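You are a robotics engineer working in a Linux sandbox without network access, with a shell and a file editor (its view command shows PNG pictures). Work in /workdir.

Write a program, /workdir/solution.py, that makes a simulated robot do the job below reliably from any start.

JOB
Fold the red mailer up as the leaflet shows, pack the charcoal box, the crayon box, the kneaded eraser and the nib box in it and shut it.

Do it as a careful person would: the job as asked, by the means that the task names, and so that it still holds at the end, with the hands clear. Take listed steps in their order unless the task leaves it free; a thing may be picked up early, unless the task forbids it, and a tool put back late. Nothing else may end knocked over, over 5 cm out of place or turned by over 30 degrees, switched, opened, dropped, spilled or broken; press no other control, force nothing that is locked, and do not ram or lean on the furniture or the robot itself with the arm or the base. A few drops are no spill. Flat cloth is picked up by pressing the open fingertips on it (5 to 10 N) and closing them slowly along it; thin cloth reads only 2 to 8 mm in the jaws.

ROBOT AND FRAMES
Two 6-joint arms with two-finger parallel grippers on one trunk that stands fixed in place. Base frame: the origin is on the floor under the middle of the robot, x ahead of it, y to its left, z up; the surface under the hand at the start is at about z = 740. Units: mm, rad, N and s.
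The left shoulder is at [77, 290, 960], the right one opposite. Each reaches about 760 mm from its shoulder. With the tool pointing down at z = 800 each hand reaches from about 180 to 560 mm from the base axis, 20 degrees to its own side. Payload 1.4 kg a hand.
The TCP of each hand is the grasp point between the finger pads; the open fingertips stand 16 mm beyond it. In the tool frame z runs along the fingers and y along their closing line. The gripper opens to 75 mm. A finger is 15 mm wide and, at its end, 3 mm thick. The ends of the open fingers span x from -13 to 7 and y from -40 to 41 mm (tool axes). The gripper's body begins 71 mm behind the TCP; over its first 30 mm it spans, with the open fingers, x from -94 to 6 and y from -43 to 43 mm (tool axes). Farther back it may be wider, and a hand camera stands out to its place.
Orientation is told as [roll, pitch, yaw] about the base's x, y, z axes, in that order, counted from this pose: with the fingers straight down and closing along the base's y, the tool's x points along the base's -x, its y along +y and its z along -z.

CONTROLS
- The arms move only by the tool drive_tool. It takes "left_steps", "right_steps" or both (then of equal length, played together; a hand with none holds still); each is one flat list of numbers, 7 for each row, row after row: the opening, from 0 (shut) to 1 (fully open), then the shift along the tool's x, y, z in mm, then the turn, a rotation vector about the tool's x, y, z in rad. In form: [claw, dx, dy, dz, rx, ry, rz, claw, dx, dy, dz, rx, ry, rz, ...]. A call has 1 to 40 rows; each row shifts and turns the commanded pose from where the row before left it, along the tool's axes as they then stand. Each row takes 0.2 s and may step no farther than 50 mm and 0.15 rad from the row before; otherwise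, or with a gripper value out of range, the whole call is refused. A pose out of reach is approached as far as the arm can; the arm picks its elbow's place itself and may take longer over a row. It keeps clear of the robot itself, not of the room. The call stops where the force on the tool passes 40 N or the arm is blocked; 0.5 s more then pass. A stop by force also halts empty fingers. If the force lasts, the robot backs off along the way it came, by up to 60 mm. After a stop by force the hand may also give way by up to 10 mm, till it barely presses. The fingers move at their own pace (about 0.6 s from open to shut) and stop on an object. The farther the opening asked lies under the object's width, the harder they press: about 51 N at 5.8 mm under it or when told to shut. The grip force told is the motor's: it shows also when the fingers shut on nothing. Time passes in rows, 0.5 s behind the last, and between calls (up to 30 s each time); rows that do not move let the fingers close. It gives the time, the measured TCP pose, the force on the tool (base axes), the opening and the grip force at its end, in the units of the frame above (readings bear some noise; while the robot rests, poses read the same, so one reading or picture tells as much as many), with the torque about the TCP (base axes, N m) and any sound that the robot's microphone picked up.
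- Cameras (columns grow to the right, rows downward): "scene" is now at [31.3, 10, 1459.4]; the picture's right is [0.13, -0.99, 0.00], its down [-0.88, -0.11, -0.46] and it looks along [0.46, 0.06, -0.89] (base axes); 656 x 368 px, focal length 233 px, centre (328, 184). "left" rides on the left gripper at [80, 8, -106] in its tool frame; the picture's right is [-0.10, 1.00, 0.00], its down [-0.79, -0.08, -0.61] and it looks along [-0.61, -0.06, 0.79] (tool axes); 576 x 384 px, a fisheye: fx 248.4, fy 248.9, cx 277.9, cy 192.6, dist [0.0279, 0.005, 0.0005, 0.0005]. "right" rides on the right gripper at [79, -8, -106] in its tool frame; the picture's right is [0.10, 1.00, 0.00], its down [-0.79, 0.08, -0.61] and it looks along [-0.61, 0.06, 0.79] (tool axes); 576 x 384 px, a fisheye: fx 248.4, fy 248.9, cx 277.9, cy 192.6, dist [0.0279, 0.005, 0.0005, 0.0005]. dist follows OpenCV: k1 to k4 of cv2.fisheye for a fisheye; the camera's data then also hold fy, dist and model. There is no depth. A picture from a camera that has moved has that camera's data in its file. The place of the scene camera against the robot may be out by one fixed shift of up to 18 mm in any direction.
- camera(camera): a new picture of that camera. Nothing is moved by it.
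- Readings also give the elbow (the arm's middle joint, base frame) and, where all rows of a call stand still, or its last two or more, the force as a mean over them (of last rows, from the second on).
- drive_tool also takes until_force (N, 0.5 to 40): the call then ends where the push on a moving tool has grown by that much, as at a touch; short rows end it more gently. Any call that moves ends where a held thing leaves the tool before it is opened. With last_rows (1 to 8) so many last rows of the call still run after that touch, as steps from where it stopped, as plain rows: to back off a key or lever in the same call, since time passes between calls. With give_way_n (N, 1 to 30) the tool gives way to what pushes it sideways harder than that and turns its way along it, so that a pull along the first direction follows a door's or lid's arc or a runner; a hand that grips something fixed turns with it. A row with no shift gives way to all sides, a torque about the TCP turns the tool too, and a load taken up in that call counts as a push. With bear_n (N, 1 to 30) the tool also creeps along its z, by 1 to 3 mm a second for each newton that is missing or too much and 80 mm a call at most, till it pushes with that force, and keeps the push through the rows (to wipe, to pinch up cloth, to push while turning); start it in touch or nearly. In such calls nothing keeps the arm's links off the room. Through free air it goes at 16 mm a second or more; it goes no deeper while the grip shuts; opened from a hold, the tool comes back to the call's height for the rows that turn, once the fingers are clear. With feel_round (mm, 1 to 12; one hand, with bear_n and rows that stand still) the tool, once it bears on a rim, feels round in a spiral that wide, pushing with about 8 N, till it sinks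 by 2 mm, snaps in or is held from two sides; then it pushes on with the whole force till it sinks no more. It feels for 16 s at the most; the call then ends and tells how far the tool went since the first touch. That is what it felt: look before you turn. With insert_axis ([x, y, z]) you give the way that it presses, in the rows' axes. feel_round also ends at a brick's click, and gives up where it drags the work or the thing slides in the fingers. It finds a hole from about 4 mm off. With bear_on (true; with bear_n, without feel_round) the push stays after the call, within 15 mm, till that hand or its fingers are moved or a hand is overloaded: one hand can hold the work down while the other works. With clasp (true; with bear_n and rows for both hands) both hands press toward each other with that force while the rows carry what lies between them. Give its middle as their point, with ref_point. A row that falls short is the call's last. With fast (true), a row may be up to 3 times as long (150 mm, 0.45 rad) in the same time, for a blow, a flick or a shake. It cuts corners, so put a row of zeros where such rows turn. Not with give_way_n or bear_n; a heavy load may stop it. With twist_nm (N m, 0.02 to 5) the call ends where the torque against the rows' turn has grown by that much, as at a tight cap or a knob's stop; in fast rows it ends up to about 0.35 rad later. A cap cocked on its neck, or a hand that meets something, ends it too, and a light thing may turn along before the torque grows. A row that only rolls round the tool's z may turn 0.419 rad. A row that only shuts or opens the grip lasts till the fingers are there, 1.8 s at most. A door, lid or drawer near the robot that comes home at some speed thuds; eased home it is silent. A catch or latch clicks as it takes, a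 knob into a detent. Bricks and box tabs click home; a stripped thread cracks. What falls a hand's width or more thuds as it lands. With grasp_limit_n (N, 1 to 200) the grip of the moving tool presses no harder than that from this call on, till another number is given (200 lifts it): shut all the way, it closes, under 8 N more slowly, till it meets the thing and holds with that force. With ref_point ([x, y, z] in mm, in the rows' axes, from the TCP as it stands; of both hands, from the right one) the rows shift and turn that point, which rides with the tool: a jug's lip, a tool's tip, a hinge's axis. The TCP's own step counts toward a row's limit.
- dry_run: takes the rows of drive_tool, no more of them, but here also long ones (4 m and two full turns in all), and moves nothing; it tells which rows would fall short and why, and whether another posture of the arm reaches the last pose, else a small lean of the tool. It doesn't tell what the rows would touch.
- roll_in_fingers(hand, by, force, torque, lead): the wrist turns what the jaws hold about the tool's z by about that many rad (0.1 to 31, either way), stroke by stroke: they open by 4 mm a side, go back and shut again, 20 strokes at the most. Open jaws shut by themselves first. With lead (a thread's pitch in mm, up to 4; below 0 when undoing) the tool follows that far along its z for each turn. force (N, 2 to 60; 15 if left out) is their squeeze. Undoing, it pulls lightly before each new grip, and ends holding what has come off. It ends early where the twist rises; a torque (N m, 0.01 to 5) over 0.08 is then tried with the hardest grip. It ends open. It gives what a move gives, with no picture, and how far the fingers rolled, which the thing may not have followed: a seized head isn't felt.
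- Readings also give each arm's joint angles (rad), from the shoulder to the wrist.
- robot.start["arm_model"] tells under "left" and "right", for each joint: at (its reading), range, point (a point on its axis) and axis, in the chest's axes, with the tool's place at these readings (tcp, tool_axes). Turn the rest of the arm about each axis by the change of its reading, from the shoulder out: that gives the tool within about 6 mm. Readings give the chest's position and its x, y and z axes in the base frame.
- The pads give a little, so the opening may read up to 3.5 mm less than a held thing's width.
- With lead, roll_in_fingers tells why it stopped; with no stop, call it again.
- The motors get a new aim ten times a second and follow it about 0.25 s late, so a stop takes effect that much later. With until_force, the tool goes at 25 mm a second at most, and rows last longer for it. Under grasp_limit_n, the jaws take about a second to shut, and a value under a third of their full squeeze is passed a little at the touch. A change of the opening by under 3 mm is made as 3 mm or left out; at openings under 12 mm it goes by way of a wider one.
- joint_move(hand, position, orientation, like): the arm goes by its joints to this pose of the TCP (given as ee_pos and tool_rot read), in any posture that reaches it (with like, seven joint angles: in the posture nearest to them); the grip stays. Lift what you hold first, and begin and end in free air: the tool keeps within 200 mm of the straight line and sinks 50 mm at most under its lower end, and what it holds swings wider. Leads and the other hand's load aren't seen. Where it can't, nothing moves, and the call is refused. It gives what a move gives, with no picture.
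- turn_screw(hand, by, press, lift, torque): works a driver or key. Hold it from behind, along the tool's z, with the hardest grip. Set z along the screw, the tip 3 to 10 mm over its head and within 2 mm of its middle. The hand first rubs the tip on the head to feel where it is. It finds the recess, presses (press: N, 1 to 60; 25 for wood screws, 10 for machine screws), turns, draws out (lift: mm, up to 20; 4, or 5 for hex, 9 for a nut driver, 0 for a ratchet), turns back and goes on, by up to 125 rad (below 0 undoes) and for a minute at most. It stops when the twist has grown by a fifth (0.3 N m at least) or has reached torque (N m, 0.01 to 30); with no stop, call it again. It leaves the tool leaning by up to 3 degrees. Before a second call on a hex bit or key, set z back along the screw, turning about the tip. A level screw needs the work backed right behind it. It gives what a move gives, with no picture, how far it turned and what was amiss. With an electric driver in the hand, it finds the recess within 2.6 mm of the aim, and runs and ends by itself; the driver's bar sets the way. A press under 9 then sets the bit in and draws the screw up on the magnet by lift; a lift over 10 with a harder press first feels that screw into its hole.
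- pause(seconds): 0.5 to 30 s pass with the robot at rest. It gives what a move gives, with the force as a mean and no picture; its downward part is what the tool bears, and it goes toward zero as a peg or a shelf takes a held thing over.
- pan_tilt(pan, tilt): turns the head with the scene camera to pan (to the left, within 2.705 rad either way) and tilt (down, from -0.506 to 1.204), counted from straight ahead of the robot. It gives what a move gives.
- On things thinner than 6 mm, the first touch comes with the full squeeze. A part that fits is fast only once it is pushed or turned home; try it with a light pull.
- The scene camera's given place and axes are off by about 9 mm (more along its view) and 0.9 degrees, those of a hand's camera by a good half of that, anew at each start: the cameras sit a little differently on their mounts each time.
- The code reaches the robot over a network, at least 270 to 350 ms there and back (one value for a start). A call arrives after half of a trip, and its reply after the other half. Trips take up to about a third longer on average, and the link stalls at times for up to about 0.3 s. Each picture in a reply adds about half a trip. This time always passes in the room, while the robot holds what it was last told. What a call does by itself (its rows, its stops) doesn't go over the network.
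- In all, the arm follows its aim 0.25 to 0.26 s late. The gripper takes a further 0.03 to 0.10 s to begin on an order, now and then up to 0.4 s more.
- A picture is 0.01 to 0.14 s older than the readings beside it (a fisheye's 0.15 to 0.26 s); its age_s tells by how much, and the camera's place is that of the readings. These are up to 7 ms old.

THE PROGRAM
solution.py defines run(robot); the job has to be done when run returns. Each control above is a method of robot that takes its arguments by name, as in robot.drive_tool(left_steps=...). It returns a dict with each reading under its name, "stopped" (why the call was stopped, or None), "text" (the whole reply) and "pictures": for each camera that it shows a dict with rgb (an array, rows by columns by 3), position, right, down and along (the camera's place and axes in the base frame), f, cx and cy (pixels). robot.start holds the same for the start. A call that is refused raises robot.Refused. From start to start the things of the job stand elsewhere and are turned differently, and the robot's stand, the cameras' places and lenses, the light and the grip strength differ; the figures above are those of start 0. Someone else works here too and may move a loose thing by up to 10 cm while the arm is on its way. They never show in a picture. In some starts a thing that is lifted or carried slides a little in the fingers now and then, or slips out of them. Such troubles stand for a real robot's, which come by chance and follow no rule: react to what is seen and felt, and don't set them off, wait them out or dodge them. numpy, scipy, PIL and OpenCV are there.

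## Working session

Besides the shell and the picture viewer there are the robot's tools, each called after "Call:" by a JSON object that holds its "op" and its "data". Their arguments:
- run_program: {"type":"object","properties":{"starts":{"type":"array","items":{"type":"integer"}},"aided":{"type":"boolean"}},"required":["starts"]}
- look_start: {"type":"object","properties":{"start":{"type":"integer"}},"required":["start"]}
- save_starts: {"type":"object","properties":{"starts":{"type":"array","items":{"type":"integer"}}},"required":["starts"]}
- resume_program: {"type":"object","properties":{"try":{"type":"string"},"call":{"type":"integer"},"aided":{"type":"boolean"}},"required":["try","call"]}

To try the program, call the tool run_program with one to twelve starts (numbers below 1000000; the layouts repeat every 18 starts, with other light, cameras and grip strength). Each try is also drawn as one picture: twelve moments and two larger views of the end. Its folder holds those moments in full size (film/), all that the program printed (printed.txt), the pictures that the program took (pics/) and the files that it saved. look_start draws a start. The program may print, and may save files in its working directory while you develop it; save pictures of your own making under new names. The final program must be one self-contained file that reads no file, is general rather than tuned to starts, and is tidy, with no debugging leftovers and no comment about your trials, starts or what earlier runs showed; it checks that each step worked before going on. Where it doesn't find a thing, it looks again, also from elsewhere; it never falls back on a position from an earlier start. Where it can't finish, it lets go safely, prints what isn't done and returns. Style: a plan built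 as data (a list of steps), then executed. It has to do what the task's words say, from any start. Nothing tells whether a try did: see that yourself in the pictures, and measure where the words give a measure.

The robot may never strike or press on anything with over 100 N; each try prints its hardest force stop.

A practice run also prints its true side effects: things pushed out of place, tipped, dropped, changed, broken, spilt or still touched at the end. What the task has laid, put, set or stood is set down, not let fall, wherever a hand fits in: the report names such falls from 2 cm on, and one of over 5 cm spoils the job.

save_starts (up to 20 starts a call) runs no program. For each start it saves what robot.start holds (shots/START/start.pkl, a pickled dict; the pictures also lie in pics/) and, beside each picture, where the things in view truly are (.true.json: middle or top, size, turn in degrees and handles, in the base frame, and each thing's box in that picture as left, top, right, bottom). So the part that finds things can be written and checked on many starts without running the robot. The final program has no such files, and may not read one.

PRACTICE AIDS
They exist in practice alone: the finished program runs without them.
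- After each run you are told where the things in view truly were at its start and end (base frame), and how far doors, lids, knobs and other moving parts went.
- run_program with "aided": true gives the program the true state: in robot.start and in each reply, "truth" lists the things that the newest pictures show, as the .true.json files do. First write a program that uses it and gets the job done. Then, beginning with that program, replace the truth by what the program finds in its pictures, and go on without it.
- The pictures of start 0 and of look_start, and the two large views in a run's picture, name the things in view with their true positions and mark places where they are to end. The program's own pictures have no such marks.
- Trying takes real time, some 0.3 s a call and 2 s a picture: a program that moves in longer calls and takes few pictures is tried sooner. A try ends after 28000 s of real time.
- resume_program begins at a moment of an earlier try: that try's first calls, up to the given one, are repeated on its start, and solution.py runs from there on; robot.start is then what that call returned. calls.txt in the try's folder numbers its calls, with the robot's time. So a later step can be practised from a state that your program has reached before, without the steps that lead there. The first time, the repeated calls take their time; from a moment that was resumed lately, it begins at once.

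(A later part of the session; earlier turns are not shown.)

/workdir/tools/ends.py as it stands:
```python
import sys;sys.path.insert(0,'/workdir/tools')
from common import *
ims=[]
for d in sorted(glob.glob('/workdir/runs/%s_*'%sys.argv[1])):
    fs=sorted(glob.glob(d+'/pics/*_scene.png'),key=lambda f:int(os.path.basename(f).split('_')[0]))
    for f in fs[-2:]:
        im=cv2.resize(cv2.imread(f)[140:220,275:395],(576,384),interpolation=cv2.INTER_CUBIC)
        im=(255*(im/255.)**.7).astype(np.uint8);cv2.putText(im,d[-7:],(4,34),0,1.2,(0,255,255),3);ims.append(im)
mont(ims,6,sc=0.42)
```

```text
truly, parts that move: red mailer left inner wall turns from 90 (shut) to 0 (open) degrees: 0 at the start, 0 to 111 on the way, 84.3 at the end; red mailer left wall top turns from 90 (shut) to 0 (open) degrees: -0 at the start, -0.1 to 95 on the way, 94.9 at the end; red mailer right front ear turns from 90 (shut) to 0 (open) degrees: -0 at the start, -0 to 144.2 on the way, 89.4 at the end; red mailer front wall turns from 90 (shut) to 0 (open) degrees: 0 at the start, -0.2 to 94.1 on the way, 89.2 at the end; red mailer left outer wall turns from 90 (shut) to 0 (open) degrees: -0 at the start, -0 to 90.5 on the way, 89.5 at the end; red mailer left front ear turns from 90 (shut) to 0 (open) degrees: -0 at the start, -0 to 143.4 on the way, 89.4 at the end; red mailer left back ear turns from 90 (shut) to 0 (open) degrees: 0 at the start, -27.9 to 138.6 on the way, 89.4 at the end; red mailer right outer wall turns from 90 (shut) to 0 (open) degrees: -0 at the start, -0 to 90.5 on the way, 89.5 at the end
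make room: the crayon box is not seen where it was
The mailer is folded, packed and shut.

start 139: the program ran to its end; ended at 1404 s after 498 calls; force stops 3, the hardest at 40 N; side effects: none; picture: runs/124_start139/film.png
truly, at the start (base frame, mm): red mailer middle [410.0, -9.0, 741.0], turned -172.0 degrees; charcoal box middle [511.0, 219.0, 748.0], turned -67.0 degrees; red mailer inside top [411.0, -13.0, 743.0], turned -172.0 degrees; crayon box middle [605.0, -222.0, 748.0], turned 176.0 degrees; kneaded eraser middle [362.0, 239.0, 748.0], turned -34.0 degrees; nib box middle [453.0, -325.0, 748.0], turned -81.0 degrees; red mailer right lid wing middle [327.0, -178.0, 741.0], turned to 0.0 degrees (shut 90.0, open 0.0); red mailer lid middle [432.0, -162.0, 741.0], turned to -0.0 degrees (shut 90.0, open 0.0); red mailer right back ear middle [305.0, -102.0, 741.0], turned to 0.0 degrees (shut 90.0, open 0.0); red mailer back wall middle [421.0, -87.0, 741.0], turned to -0.0 degrees (shut 90.0, open 0.0); red mailer tuck flap middle [442.0, -234.0, 741.0], turned to -0.0 degrees (shut 90.0, open 0.0); red mailer right outer wall middle [286.0, -27.0, 741.0], turned to -0.0 degrees (shut 90.0, open 0.0); red mailer right wall top middle [257.0, -31.0, 741.0], turned to -0.0 degrees (shut 90.0, open 0.0); red mailer left lid wing middle [537.0, -148.0, 741.0], turned to 0.0 degrees (shut 90.0, open 0.0); red mailer right inner wall middle [228.0, -35.0, 741.0], turned to -0.0 degrees (shut 90.0, open 0.0); red mailer right front ear middle [283.0, 50.0, 741.0], turned to -0.0 degrees (shut 90.0, open 0.0)
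truly, at the end (base frame, mm): red mailer right wall top middle [394.0, -98.0, 794.0], turned to 93.7 degrees (shut 90.0, open 0.0); red mailer right outer wall middle [394.0, -102.0, 768.0], turned to 89.5 degrees (shut 90.0, open 0.0); red mailer left wall top middle [407.0, 92.0, 794.0], turned to 95.0 degrees (shut 90.0, open 0.0); red mailer right inner wall middle [395.0, -95.0, 768.0], turned to 85.5 degrees (shut 90.0, open 0.0); red mailer right lid wing middle [395.0, -90.0, 773.0], turned to 90.0 degrees (shut 90.0, open 0.0); red mailer left outer wall middle [407.0, 95.0, 768.0], turned to 89.5 degrees (shut 90.0, open 0.0); red mailer left inner wall middle [407.0, 88.0, 768.0], turned to 84.2 degrees (shut 90.0, open 0.0); red mailer left lid wing middle [407.0, 82.0, 773.0], turned to 94.0 degrees (shut 90.0, open 0.0); red mailer lid middle [401.0, -3.0, 792.0], turned to 91.2 degrees (shut 90.0, open 0.0); red mailer front wall middle [349.0, 0.0, 768.0], turned to 89.3 degrees (shut 90.0, open 0.0); red mailer tuck flap middle [352.0, 0.0, 767.0], turned to 88.3 degrees (shut 90.0, open 0.0); red mailer back wall middle [451.0, -7.0, 768.0], turned to 91.1 degrees (shut 90.0, open 0.0); straight arm middle [489.0, -621.0, 747.0], turned -84.0 degrees; bent leg middle [359.0, -683.0, 751.0], turned -95.0 degrees
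truly, parts that move: red mailer right lid wing turns from 90 (shut) to 0 (open) degrees: 0 at the start, 0 to 156.2 on the way, 90 at the end; red mailer lid turns from 90 (shut) to 0 (open) degrees: -0 at the start, -63 to 91.5 on the way, 91.2 at the end; red mailer right back ear turns from 90 (shut) to 0 (open) degrees: 0 at the start, -42.5 to 140.8 on the way, 89.4 at the end; red mailer back wall turns from 90 (shut) to 0 (open) degrees: -0 at the start, -2.1 to 150.2 on the way, 91.1 at the end; red mailer tuck flap turns from 90 (shut) to 0 (open) degrees: -0 at the start, -26.3 to 141.2 on the way, 88.3 at the end; red mailer right outer wall turns from 90 (shut) to 0 (open) degrees: -0 at the start, -0 to 90.5 on the way, 89.5 at the end; red mailer right wall top turns from 90 (shut) to 0 (open) degrees: -0 at the start, -0 to 94.5 on the way, 93.7 at the end; red mailer left lid wing turns from 90 (shut) to 0 (open) degrees: 0 at the start, 0 to 162.5 on the way, 94 at the end
roll the second side wall in: a move was cut short: stopped in row 10 (left hand): the force on the tool passed its limit at 40 N (the readings are from after the stop); the commanded pose is now the measured one
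pack the charcoal box: the charcoal box is not seen where it was
The mailer is folded, packed and shut.

start 140: the program ran to its end; ended at 1353 s after 484 calls; force stops 0; side effects: none; picture: runs/124_start140/film.png
truly, at the start (base frame, mm): red mailer middle [431.0, -78.0, 741.0], turned -97.0 degrees; charcoal box middle [469.0, 217.0, 748.0], turned 41.0 degrees; red mailer inside top [435.0, -79.0, 743.0], turned -97.0 degrees; crayon box middle [454.0, -370.0, 748.0], turned -86.0 degrees; kneaded eraser middle [350.0, 185.0, 748.0], turned -41.0 degrees; nib box middle [304.0, -336.0, 748.0], turned 71.0 degrees; red mailer left front ear middle [368.0, 47.0, 741.0], turned to -0.0 degrees (shut 90.0, open 0.0); red mailer right front ear middle [341.0, -186.0, 741.0], turned to -0.0 degrees (shut 90.0, open 0.0); red mailer right inner wall middle [410.0, -261.0, 741.0], turned to 0.0 degrees (shut 90.0, open 0.0); red mailer right wall top middle [413.0, -232.0, 741.0], turned to -0.0 degrees (shut 90.0, open 0.0); red mailer right outer wall middle [417.0, -202.0, 741.0], turned to -0.0 degrees (shut 90.0, open 0.0); red mailer left wall top middle [448.0, 76.0, 741.0], turned to -0.0 degrees (shut 90.0, open 0.0); red mailer left outer wall middle [445.0, 46.0, 741.0], turned to -0.0 degrees (shut 90.0, open 0.0); red mailer left inner wall middle [452.0, 104.0, 741.0], turned to 0.0 degrees (shut 90.0, open 0.0); red mailer front wall middle [353.0, -69.0, 741.0], turned to 0.0 degrees (shut 90.0, open 0.0); red mailer right back ear middle [494.0, -203.0, 741.0], turned to 0.0 degrees (shut 90.0, open 0.0)
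truly, at the end (base frame, mm): red mailer right wall top middle [403.0, -98.0, 794.0], turned to 94.0 degrees (shut 90.0, open 0.0); red mailer right outer wall middle [403.0, -101.0, 768.0], turned to 89.5 degrees (shut 90.0, open 0.0); red mailer left wall top middle [415.0, 92.0, 794.0], turned to 94.9 degrees (shut 90.0, open 0.0); red mailer right inner wall middle [403.0, -94.0, 768.0], turned to 85.2 degrees (shut 90.0, open 0.0); red mailer right lid wing middle [404.0, -90.0, 773.0], turned to 88.8 degrees (shut 90.0, open 0.0); red mailer left outer wall middle [416.0, 95.0, 768.0], turned to 89.5 degrees (shut 90.0, open 0.0); red mailer left inner wall middle [415.0, 88.0, 768.0], turned to 84.3 degrees (shut 90.0, open 0.0); red mailer left lid wing middle [415.0, 83.0, 773.0], turned to 93.7 degrees (shut 90.0, open 0.0); red mailer lid middle [410.0, -3.0, 792.0], turned to 91.2 degrees (shut 90.0, open 0.0); red mailer front wall middle [358.0, 0.0, 768.0], turned to 89.3 degrees (shut 90.0, open 0.0); red mailer tuck flap middle [361.0, 0.0, 767.0], turned to 88.3 degrees (shut 90.0, open 0.0); red mailer back wall middle [460.0, -6.0, 768.0], turned to 91.1 degrees (shut 90.0, open 0.0); straight arm middle [489.0, -671.0, 747.0], turned -84.0 degrees
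truly, parts that move: red mailer left front ear turns from 90 (shut) to 0 (open) degrees: -0 at the start, -0 to 144.7 on the way, 89.4 at the end; red mailer right front ear turns from 90 (shut) to 0 (open) degrees: -0 at the start, -0 to 142.2 on the way, 89.4 at the end; red mailer right inner wall turns from 90 (shut) to 0 (open) degrees: 0 at the start, 0 to 111 on the way, 85.2 at the end; red mailer right wall top turns from 90 (shut) to 0 (open) degrees: -0 at the start, -0 to 94.2 on the way, 94 at the end; red mailer right outer wall turns from 90 (shut) to 0 (open) degrees: -0 at the start, -0 to 90.5 on the way, 89.5 at the end; red mailer left wall top turns from 90 (shut) to 0 (open) degrees: -0 at the start, -0.1 to 95 on the way, 94.9 at the end; red mailer left outer wall turns from 90 (shut) to 0 (open) degrees: -0 at the start, -0 to 90.5 on the way, 89.5 at the end; red mailer left inner wall turns from 90 (shut) to 0 (open) degrees: 0 at the start, -0.1 to 109.8 on the way, 84.3 at the end
pack the nib box: the nib box is not seen where it was
The mailer is folded, packed and shut.

start 141: the program ran to its end; ended at 1354 s after 494 calls; force stops 0; side effects: none; picture: runs/124_start141/film.png
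truly, at the start (base frame, mm): red mailer middle [316.0, -28.0, 741.0], turned -79.0 degrees; charcoal box middle [475.0, 261.0, 748.0], turned -109.0 degrees; red mailer inside top [320.0, -28.0, 743.0], turned -79.0 degrees; crayon box middle [289.0, -315.0, 748.0], turned 172.0 degrees; kneaded eraser middle [485.0, 354.0, 748.0], turned -39.0 degrees; nib box middle [508.0, -176.0, 748.0], turned -161.0 degrees; red mailer right front ear middle [263.0, -158.0, 741.0], turned to -0.0 degrees (shut 90.0, open 0.0); red mailer right outer wall middle [340.0, -151.0, 741.0], turned to -0.0 degrees (shut 90.0, open 0.0); red mailer right wall top middle [345.0, -180.0, 741.0], turned to -0.0 degrees (shut 90.0, open 0.0); red mailer right inner wall middle [351.0, -209.0, 741.0], turned to 0.0 degrees (shut 90.0, open 0.0); red mailer left wall top middle [286.0, 124.0, 741.0], turned to -0.0 degrees (shut 90.0, open 0.0); red mailer left inner wall middle [281.0, 152.0, 741.0], turned to 0.0 degrees (shut 90.0, open 0.0); red mailer left outer wall middle [292.0, 94.0, 741.0], turned to -0.0 degrees (shut 90.0, open 0.0); red mailer left back ear middle [369.0, 101.0, 741.0], turned to 0.0 degrees (shut 90.0, open 0.0); red mailer front wall middle [240.0, -43.0, 741.0], turned to 0.0 degrees (shut 90.0, open 0.0); red mailer right back ear middle [413.0, -129.0, 741.0], turned to 0.0 degrees (shut 90.0, open 0.0)
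truly, at the end (base frame, mm): red mailer right wall top middle [392.0, -111.0, 794.0], turned to 93.7 degrees (shut 90.0, open 0.0); red mailer right outer wall middle [392.0, -114.0, 768.0], turned to 89.5 degrees (shut 90.0, open 0.0); red mailer right inner wall middle [392.0, -107.0, 768.0], turned to 85.5 degrees (shut 90.0, open 0.0); red mailer left wall top middle [399.0, 79.0, 794.0], turned to 94.9 degrees (shut 90.0, open 0.0); red mailer right lid wing middle [393.0, -102.0, 773.0], turned to 91.0 degrees (shut 90.0, open 0.0); red mailer left outer wall middle [399.0, 83.0, 768.0], turned to 89.5 degrees (shut 90.0, open 0.0); red mailer left inner wall middle [399.0, 76.0, 768.0], turned to 84.3 degrees (shut 90.0, open 0.0); red mailer left lid wing middle [399.0, 69.0, 773.0], turned to 95.7 degrees (shut 90.0, open 0.0); red mailer lid middle [396.0, -16.0, 792.0], turned to 91.1 degrees (shut 90.0, open 0.0); red mailer front wall middle [344.0, -14.0, 768.0], turned to 89.1 degrees (shut 90.0, open 0.0); red mailer tuck flap middle [347.0, -14.0, 767.0], turned to 88.4 degrees (shut 90.0, open 0.0); red mailer back wall middle [446.0, -18.0, 768.0], turned to 91.3 degrees (shut 90.0, open 0.0); straight arm middle [439.0, -621.0, 747.0], turned -84.0 degrees; bent leg middle [309.0, -683.0, 751.0], turned -95.0 degrees; leaflet middle [710.0, 104.0, 873.0], turned -80.0 degrees
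truly, parts that move: red mailer right front ear turns from 90 (shut) to 0 (open) degrees: -0 at the start, -0 to 143.3 on the way, 89.4 at the end; red mailer right outer wall turns from 90 (shut) to 0 (open) degrees: -0 at the start, -0 to 90.5 on the way, 89.5 at the end; red mailer right wall top turns from 90 (shut) to 0 (open) degrees: -0 at the start, -0 to 96 on the way, 93.7 at the end; red mailer right inner wall turns from 90 (shut) to 0 (open) degrees: 0 at the start, 0 to 111.2 on the way, 85.5 at the end; red mailer left wall top turns from 90 (shut) to 0 (open) degrees: -0 at the start, -0.1 to 95.1 on the way, 94.9 at the end; red mailer left inner wall turns from 90 (shut) to 0 (open) degrees: 0 at the start, -0.1 to 111.1 on the way, 84.3 at the end; red mailer left outer wall turns from 90 (shut) to 0 (open) degrees: -0 at the start, -0 to 90.5 on the way, 89.5 at the end; red mailer left back ear turns from 90 (shut) to 0 (open) degrees: 0 at the start, -36 to 141.4 on the way, 89.4 at the end
The mailer is folded, packed and shut.

start 142: the program ran to its end; ended at 1337 s after 467 calls; force stops 0; side effects: none; picture: runs/124_start142/film.png
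truly, at the start (base frame, mm): red mailer middle [329.0, -65.0, 741.0], turned -67.0 degrees; charcoal box middle [449.0, 250.0, 748.0], turned 47.0 degrees; red mailer inside top [333.0, -64.0, 743.0], turned -67.0 degrees; crayon box middle [503.0, -308.0, 748.0], turned 82.0 degrees; kneaded eraser middle [566.0, 144.0, 748.0], turned -131.0 degrees; nib box middle [347.0, -343.0, 748.0], turned 138.0 degrees; red mailer left back ear middle [354.0, 73.0, 741.0], turned to 0.0 degrees (shut 90.0, open 0.0); red mailer left wall top middle [268.0, 77.0, 741.0], turned to -0.0 degrees (shut 90.0, open 0.0); red mailer left inner wall middle [257.0, 104.0, 741.0], turned to 0.0 degrees (shut 90.0, open 0.0); red mailer left outer wall middle [280.0, 50.0, 741.0], turned to -0.0 degrees (shut 90.0, open 0.0); red mailer left lid wing middle [430.0, 93.0, 741.0], turned to 0.0 degrees (shut 90.0, open 0.0); red mailer left front ear middle [213.0, 12.0, 741.0], turned to -0.0 degrees (shut 90.0, open 0.0); red mailer back wall middle [401.0, -35.0, 741.0], turned to -0.0 degrees (shut 90.0, open 0.0); red mailer lid middle [471.0, -4.0, 741.0], turned to -0.0 degrees (shut 90.0, open 0.0); red mailer front wall middle [258.0, -96.0, 741.0], turned to 0.0 degrees (shut 90.0, open 0.0); red mailer tuck flap middle [538.0, 24.0, 741.0], turned to -0.0 degrees (shut 90.0, open 0.0)
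truly, at the end (base frame, mm): red mailer right wall top middle [404.0, -103.0, 794.0], turned to 94.0 degrees (shut 90.0, open 0.0); red mailer left wall top middle [421.0, 87.0, 794.0], turned to 94.9 degrees (shut 90.0, open 0.0); red mailer right outer wall middle [403.0, -106.0, 768.0], turned to 89.5 degrees (shut 90.0, open 0.0); red mailer right inner wall middle [404.0, -99.0, 768.0], turned to 85.2 degrees (shut 90.0, open 0.0); red mailer right lid wing middle [405.0, -95.0, 773.0], turned to 90.2 degrees (shut 90.0, open 0.0); red mailer left outer wall middle [422.0, 90.0, 768.0], turned to 89.5 degrees (shut 90.0, open 0.0); red mailer left inner wall middle [421.0, 83.0, 768.0], turned to 84.3 degrees (shut 90.0, open 0.0); red mailer left lid wing middle [421.0, 77.0, 773.0], turned to 93.6 degrees (shut 90.0, open 0.0); red mailer lid middle [413.0, -8.0, 792.0], turned to 91.3 degrees (shut 90.0, open 0.0); red mailer front wall middle [361.0, -3.0, 768.0], turned to 89.2 degrees (shut 90.0, open 0.0); red mailer tuck flap middle [364.0, -4.0, 767.0], turned to 88.3 degrees (shut 90.0, open 0.0); red mailer back wall middle [463.0, -13.0, 768.0], turned to 91.3 degrees (shut 90.0, open 0.0); straight arm middle [439.0, -671.0, 747.0], turned -84.0 degrees
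truly, parts that move: red mailer left back ear turns from 90 (shut) to 0 (open) degrees: 0 at the start, -27.9 to 136.6 on the way, 89.4 at the end; red mailer left wall top turns from 90 (shut) to 0 (open) degrees: -0 at the start, -0.1 to 95 on the way, 94.9 at the end; red mailer left inner wall turns from 90 (shut) to 0 (open) degrees: 0 at the start, 0 to 110.8 on the way, 84.3 at the end; red mailer left outer wall turns from 90 (shut) to 0 (open) degrees: -0 at the start, -0 to 90.5 on the way, 89.5 at the end; red mailer left lid wing turns from 90 (shut) to 0 (open) degrees: 0 at the start, 0 to 161.7 on the way, 93.6 at the end; red mailer left front ear turns from 90 (shut) to 0 (open) degrees: -0 at the start, -0 to 144.4 on the way, 89.4 at the end; red mailer back wall turns from 90 (shut) to 0 (open) degrees: -0 at the start, -0 to 146.7 on the way, 91.3 at the end; red mailer lid turns from 90 (shut) to 0 (open) degrees: -0 at the start, -63.3 to 91.4 on the way, 91.3 at the end
The mailer is folded, packed and shut.

start 143: the program ran to its end; ended at 1301 s after 462 calls; force stops 0; side effects: none; picture: runs/124_start143/film.png
truly, at the start (base frame, mm): red mailer middle [464.0, 122.0, 741.0], turned -80.0 degrees; charcoal box middle [605.0, 360.0, 748.0], turned -178.0 degrees; red mailer inside top [468.0, 123.0, 743.0], turned -80.0 degrees; crayon box middle [377.0, -90.0, 748.0], turned -76.0 degrees; kneaded eraser middle [452.0, 421.0, 748.0], turned -174.0 degrees; nib box middle [500.0, -186.0, 748.0], turned 40.0 degrees; red mailer left front ear middle [369.0, 224.0, 741.0], turned to -0.0 degrees (shut 90.0, open 0.0); red mailer right front ear middle [408.0, -7.0, 741.0], turned to -0.0 degrees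 (shut 90.0, open 0.0); red mailer left inner wall middle [433.0, 303.0, 741.0], turned to 0.0 degrees (shut 90.0, open 0.0); red mailer left wall top middle [438.0, 274.0, 741.0], turned to -0.0 degrees (shut 90.0, open 0.0); red mailer left outer wall middle [443.0, 245.0, 741.0], turned to -0.0 degrees (shut 90.0, open 0.0); red mailer front wall middle [388.0, 109.0, 741.0], turned to 0.0 degrees (shut 90.0, open 0.0); red mailer right wall top middle [490.0, -31.0, 741.0], turned to -0.0 degrees (shut 90.0, open 0.0); red mailer right outer wall middle [485.0, -1.0, 741.0], turned to -0.0 degrees (shut 90.0, open 0.0); red mailer right inner wall middle [495.0, -59.0, 741.0], turned to 0.0 degrees (shut 90.0, open 0.0); red mailer left back ear middle [520.0, 250.0, 741.0], turned to 0.0 degrees (shut 90.0, open 0.0)
truly, at the end (base frame, mm): red mailer right wall top middle [405.0, -105.0, 794.0], turned to 94.1 degrees (shut 90.0, open 0.0); red mailer right outer wall middle [405.0, -108.0, 768.0], turned to 89.5 degrees (shut 90.0, open 0.0); red mailer left wall top middle [415.0, 86.0, 794.0], turned to 94.4 degrees (shut 90.0, open 0.0); red mailer right inner wall middle [405.0, -101.0, 768.0], turned to 85.1 degrees (shut 90.0, open 0.0); red mailer right lid wing middle [406.0, -96.0, 773.0], turned to 89.8 degrees (shut 90.0, open 0.0); red mailer left outer wall middle [415.0, 89.0, 768.0], turned to 89.5 degrees (shut 90.0, open 0.0); red mailer left inner wall middle [415.0, 82.0, 768.0], turned to 84.8 degrees (shut 90.0, open 0.0); red mailer left lid wing middle [415.0, 76.0, 773.0], turned to 93.7 degrees (shut 90.0, open 0.0); red mailer lid middle [410.0, -9.0, 792.0], turned to 91.1 degrees (shut 90.0, open 0.0); red mailer front wall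 middle [358.0, -7.0, 768.0], turned to 89.1 degrees (shut 90.0, open 0.0); red mailer tuck flap middle [361.0, -7.0, 767.0], turned to 88.4 degrees (shut 90.0, open 0.0); bent leg middle [409.0, -583.0, 751.0], turned -95.0 degrees; straight arm middle [539.0, -521.0, 747.0], turned -84.0 degrees; red mailer back wall middle [461.0, -12.0, 768.0], turned to 91.4 degrees (shut 90.0, open 0.0)
truly, parts that move: red mailer left front ear turns from 90 (shut) to 0 (open) degrees: -0 at the start, -0 to 141.6 on the way, 89.4 at the end; red mailer right front ear turns from 90 (shut) to 0 (open) degrees: -0 at the start, -0 to 145.5 on the way, 89.4 at the end; red mailer left inner wall turns from 90 (shut) to 0 (open) degrees: 0 at the start, -0.1 to 110.4 on the way, 84.8 at the end; red mailer left wall top turns from 90 (shut) to 0 (open) degrees: -0 at the start, -0.2 to 96.7 on the way, 94.4 at the end; red mailer left outer wall turns from 90 (shut) to 0 (open) degrees: -0 at the start, -0.9 to 90.5 on the way, 89.5 at the end; red mailer front wall turns from 90 (shut) to 0 (open) degrees: 0 at the start, -0.8 to 95.4 on the way, 89.1 at the end; red mailer right wall top turns from 90 (shut) to 0 (open) degrees: -0 at the start, -0.1 to 95.7 on the way, 94.1 at the end; red mailer right outer wall turns from 90 (shut) to 0 (open) degrees: -0 at the start, -0 to 90.5 on the way, 89.5 at the end
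make room: the crayon box is not seen where it was
The mailer is folded, packed and shut.

start 144: the program ran to its end; ended at 1245 s after 458 calls; force stops 0; side effects: none; picture: runs/124_start144/film.png
truly, at the start (base frame, mm): red mailer middle [362.0, -55.0, 741.0], turned 70.0 degrees; charcoal box middle [250.0, 348.0, 748.0], turned -70.0 degrees; red mailer inside top [358.0, -53.0, 743.0], turned 70.0 degrees; crayon box middle [448.0, -322.0, 748.0], turned 61.0 degrees; kneaded eraser middle [336.0, 211.0, 748.0], turned 171.0 degrees; nib box middle [585.0, -184.0, 748.0], turned 41.0 degrees; red mailer left wall top middle [308.0, -200.0, 741.0], turned to 0.0 degrees (shut 90.0, open 0.0); red mailer left outer wall middle [319.0, -172.0, 741.0], turned to -0.0 degrees (shut 90.0, open 0.0); red mailer left inner wall middle [298.0, -227.0, 741.0], turned to 0.0 degrees (shut 90.0, open 0.0); red mailer left front ear middle [393.0, -191.0, 741.0], turned to -0.0 degrees (shut 90.0, open 0.0); red mailer left back ear middle [249.0, -138.0, 741.0], turned to 0.0 degrees (shut 90.0, open 0.0); red mailer front wall middle [435.0, -82.0, 741.0], turned to 0.0 degrees (shut 90.0, open 0.0); red mailer right back ear middle [330.0, 82.0, 741.0], turned to 0.0 degrees (shut 90.0, open 0.0); red mailer right lid wing middle [253.0, 99.0, 741.0], turned to 0.0 degrees (shut 90.0, open 0.0); red mailer back wall middle [288.0, -28.0, 741.0], turned to -0.0 degrees (shut 90.0, open 0.0); red mailer left lid wing middle [180.0, -101.0, 741.0], turned to 0.0 degrees (shut 90.0, open 0.0)
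truly, at the end (base frame, mm): red mailer right wall top middle [398.0, -99.0, 794.0], turned to 94.4 degrees (shut 90.0, open 0.0); red mailer right outer wall middle [398.0, -102.0, 768.0], turned to 89.5 degrees (shut 90.0, open 0.0); red mailer left wall top middle [410.0, 91.0, 794.0], turned to 94.8 degrees (shut 90.0, open 0.0); red mailer right inner wall middle [398.0, -95.0, 768.0], turned to 84.8 degrees (shut 90.0, open 0.0); red mailer right lid wing middle [399.0, -91.0, 773.0], turned to 89.7 degrees (shut 90.0, open 0.0); red mailer left outer wall middle [410.0, 94.0, 768.0], turned to 89.5 degrees (shut 90.0, open 0.0); red mailer left inner wall middle [409.0, 87.0, 768.0], turned to 84.5 degrees (shut 90.0, open 0.0); red mailer left lid wing middle [410.0, 82.0, 773.0], turned to 93.4 degrees (shut 90.0, open 0.0); red mailer lid middle [404.0, -4.0, 792.0], turned to 91.3 degrees (shut 90.0, open 0.0); red mailer front wall middle [352.0, -1.0, 768.0], turned to 89.3 degrees (shut 90.0, open 0.0); red mailer tuck flap middle [355.0, -1.0, 767.0], turned to 88.2 degrees (shut 90.0, open 0.0); red mailer back wall middle [455.0, -7.0, 768.0], turned to 91.2 degrees (shut 90.0, open 0.0); straight arm middle [439.0, -621.0, 747.0], turned -84.0 degrees; bent leg middle [309.0, -683.0, 751.0], turned -95.0 degrees
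truly, parts that move: red mailer left wall top turns from 90 (shut) to 0 (open) degrees: 0 at the start, -0.1 to 96.7 on the way, 94.8 at the end; red mailer left outer wall turns from 90 (shut) to 0 (open) degrees: -0 at the start, -0 to 90.5 on the way, 89.5 at the end; red mailer left inner wall turns from 90 (shut) to 0 (open) degrees: 0 at the start, 0 to 111.7 on the way, 84.5 at the end; red mailer left front ear turns from 90 (shut) to 0 (open) degrees: -0 at the start, -0 to 141.9 on the way, 89.4 at the end; red mailer left back ear turns from 90 (shut) to 0 (open) degrees: 0 at the start, -43.3 to 140.7 on the way, 89.4 at the end; red mailer front wall turns from 90 (shut) to 0 (open) degrees: 0 at the start, 0 to 94.6 on the way, 89.3 at the end; red mailer right back ear turns from 90 (shut) to 0 (open) degrees: 0 at the start, -43.3 to 142.9 on the way, 89.4 at the end; red mailer right lid wing turns from 90 (shut) to 0 (open) degrees: 0 at the start, 0 to 155.4 on the way, 89.7 at the end
The mailer is folded, packed and shut.
```

```bash
cd /workdir && cmp solution.py data/final_123.py && echo same && python tools/ends.py 124 && ls -la pics/t.png && wc -l solution.py
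```

```text
same
-rw-r--r-- 1 agent agent 1252712 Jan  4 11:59 pics/t.png
2207 solution.py
```

View /workdir/pics/t.png

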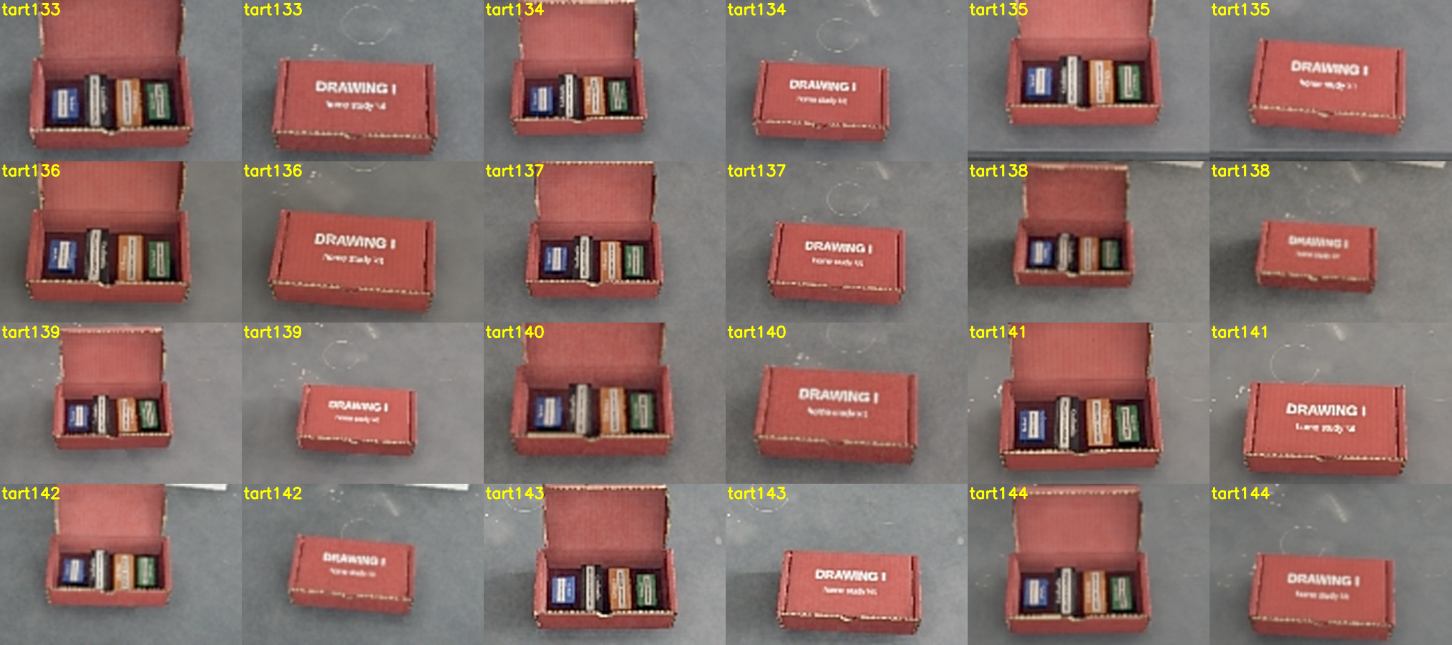

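```bash
cd /workdir && cat tools/ends.py && ls && ls -d */ | head -30
```

```text
import sys;sys.path.insert(0,'/workdir/tools')
from common import *
ims=[]
for d in sorted(glob.glob('/workdir/runs/%s_*'%sys.argv[1])):
    fs=sorted(glob.glob(d+'/pics/*_scene.png'),key=lambda f:int(os.path.basename(f).split('_')[0]))
    for f in fs[-2:]:
        im=cv2.resize(cv2.imread(f)[140:220,275:395],(576,384),interpolation=cv2.INTER_CUBIC)
        im=(255*(im/255.)**.7).astype(np.uint8);cv2.putText(im,d[-7:],(4,34),0,1.2,(0,255,255),3);ims.append(im)
mont(ims,6,sc=0.42)
build.sh
data
geo0.py
go.sh
out.sh
pics
runs
shots
solution.py
src
src_0030
src_0300
src_0400
src_0700
src_0733
src_0810
src_0900
src_1030
src_1130
src_1300
src_1630
src_2215
start0
tools
x.sh
data/
pics/
runs/
shots/
src/
src_0030/
src_0300/
src_0400/
src_0700/
src_0733/
src_0810/
src_0900/
src_1030/
src_1130/
src_1300/
src_1630/
src_2215/
start0/
tools/
```

```bash
cd /workdir && python -m py_compile solution.py && echo compiles; grep -nE "^(import|from) " solution.py; echo '--- file access / aids / leftovers:'; grep -nE "\bopen\(|imread|imwrite|np\.(load|save)|pickle|truth|TODO|DEBUG|debug" solution.py; echo '--- last lines:'; for d in runs/123_* runs/124_*; do echo "$d: $(tail -n 1 $d/printed.txt)"; done; echo '--- incidents:'; grep -iE "not seen|stop|slip|lost|again|fell|drop" runs/123_*/printed.txt runs/124_*/printed.txt | cut -c1-200
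```

```text
compiles
7:import copy
8:import re
9:from collections import Counter, namedtuple
10:from contextlib import suppress
11:from functools import cache, partial
12:from itertools import product
14:import numpy as np
15:import cv2
16:from scipy.ndimage import gaussian_filter1d
17:from scipy.spatial import ConvexHull
18:from scipy.spatial.transform import Rotation as Rot
--- file access / aids / leftovers:
--- last lines:
runs/123_start127: The mailer is folded, packed and shut.
runs/123_start128: The mailer is folded, packed and shut.
runs/123_start129: The mailer is folded, packed and shut.
runs/123_start130: The mailer is folded, packed and shut.
runs/123_start131: The mailer is folded, packed and shut.
runs/123_start132: The mailer is folded, packed and shut.
runs/124_start133: The mailer is folded, packed and shut.
runs/124_start134: The mailer is folded, packed and shut.
runs/124_start135: The mailer is folded, packed and shut.
runs/124_start136: The mailer is folded, packed and shut.
runs/124_start137: The mailer is folded, packed and shut.
runs/124_start138: The mailer is folded, packed and shut.
runs/124_start139: The mailer is folded, packed and shut.
runs/124_start140: The mailer is folded, packed and shut.
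runs/124_start141: The mailer is folded, packed and shut.
runs/124_start142: The mailer is folded, packed and shut.
runs/124_start143: The mailer is folded, packed and shut.
runs/124_start144: The mailer is folded, packed and shut.
--- incidents:
runs/123_start127/printed.txt:roll the first side wall in: a move was cut short: stopped in row 4 (right hand): the force on the tool passed its limit at 40 N (the readings are from after the stop); t
runs/123_start128/printed.txt:pack the kneaded eraser: the kneaded eraser is not seen where it was
runs/123_start130/printed.txt:make room: the kneaded eraser is not seen where it was
runs/123_start130/printed.txt:pack the nib box: the nib box is not seen where it was
runs/124_start137/printed.txt:make room: the crayon box is not seen where it was
runs/124_start138/printed.txt:make room: the crayon box is not seen where it was
runs/124_start139/printed.txt:roll the second side wall in: a move was cut short: stopped in row 10 (left hand): the force on the tool passed its limit at 40 N (the readings are from after the stop); 
runs/124_start139/printed.txt:pack the charcoal box: the charcoal box is not seen where it was
runs/124_start140/printed.txt:pack the nib box: the nib box is not seen where it was
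runs/124_start143/printed.txt:make room: the crayon box is not seen where it was
```

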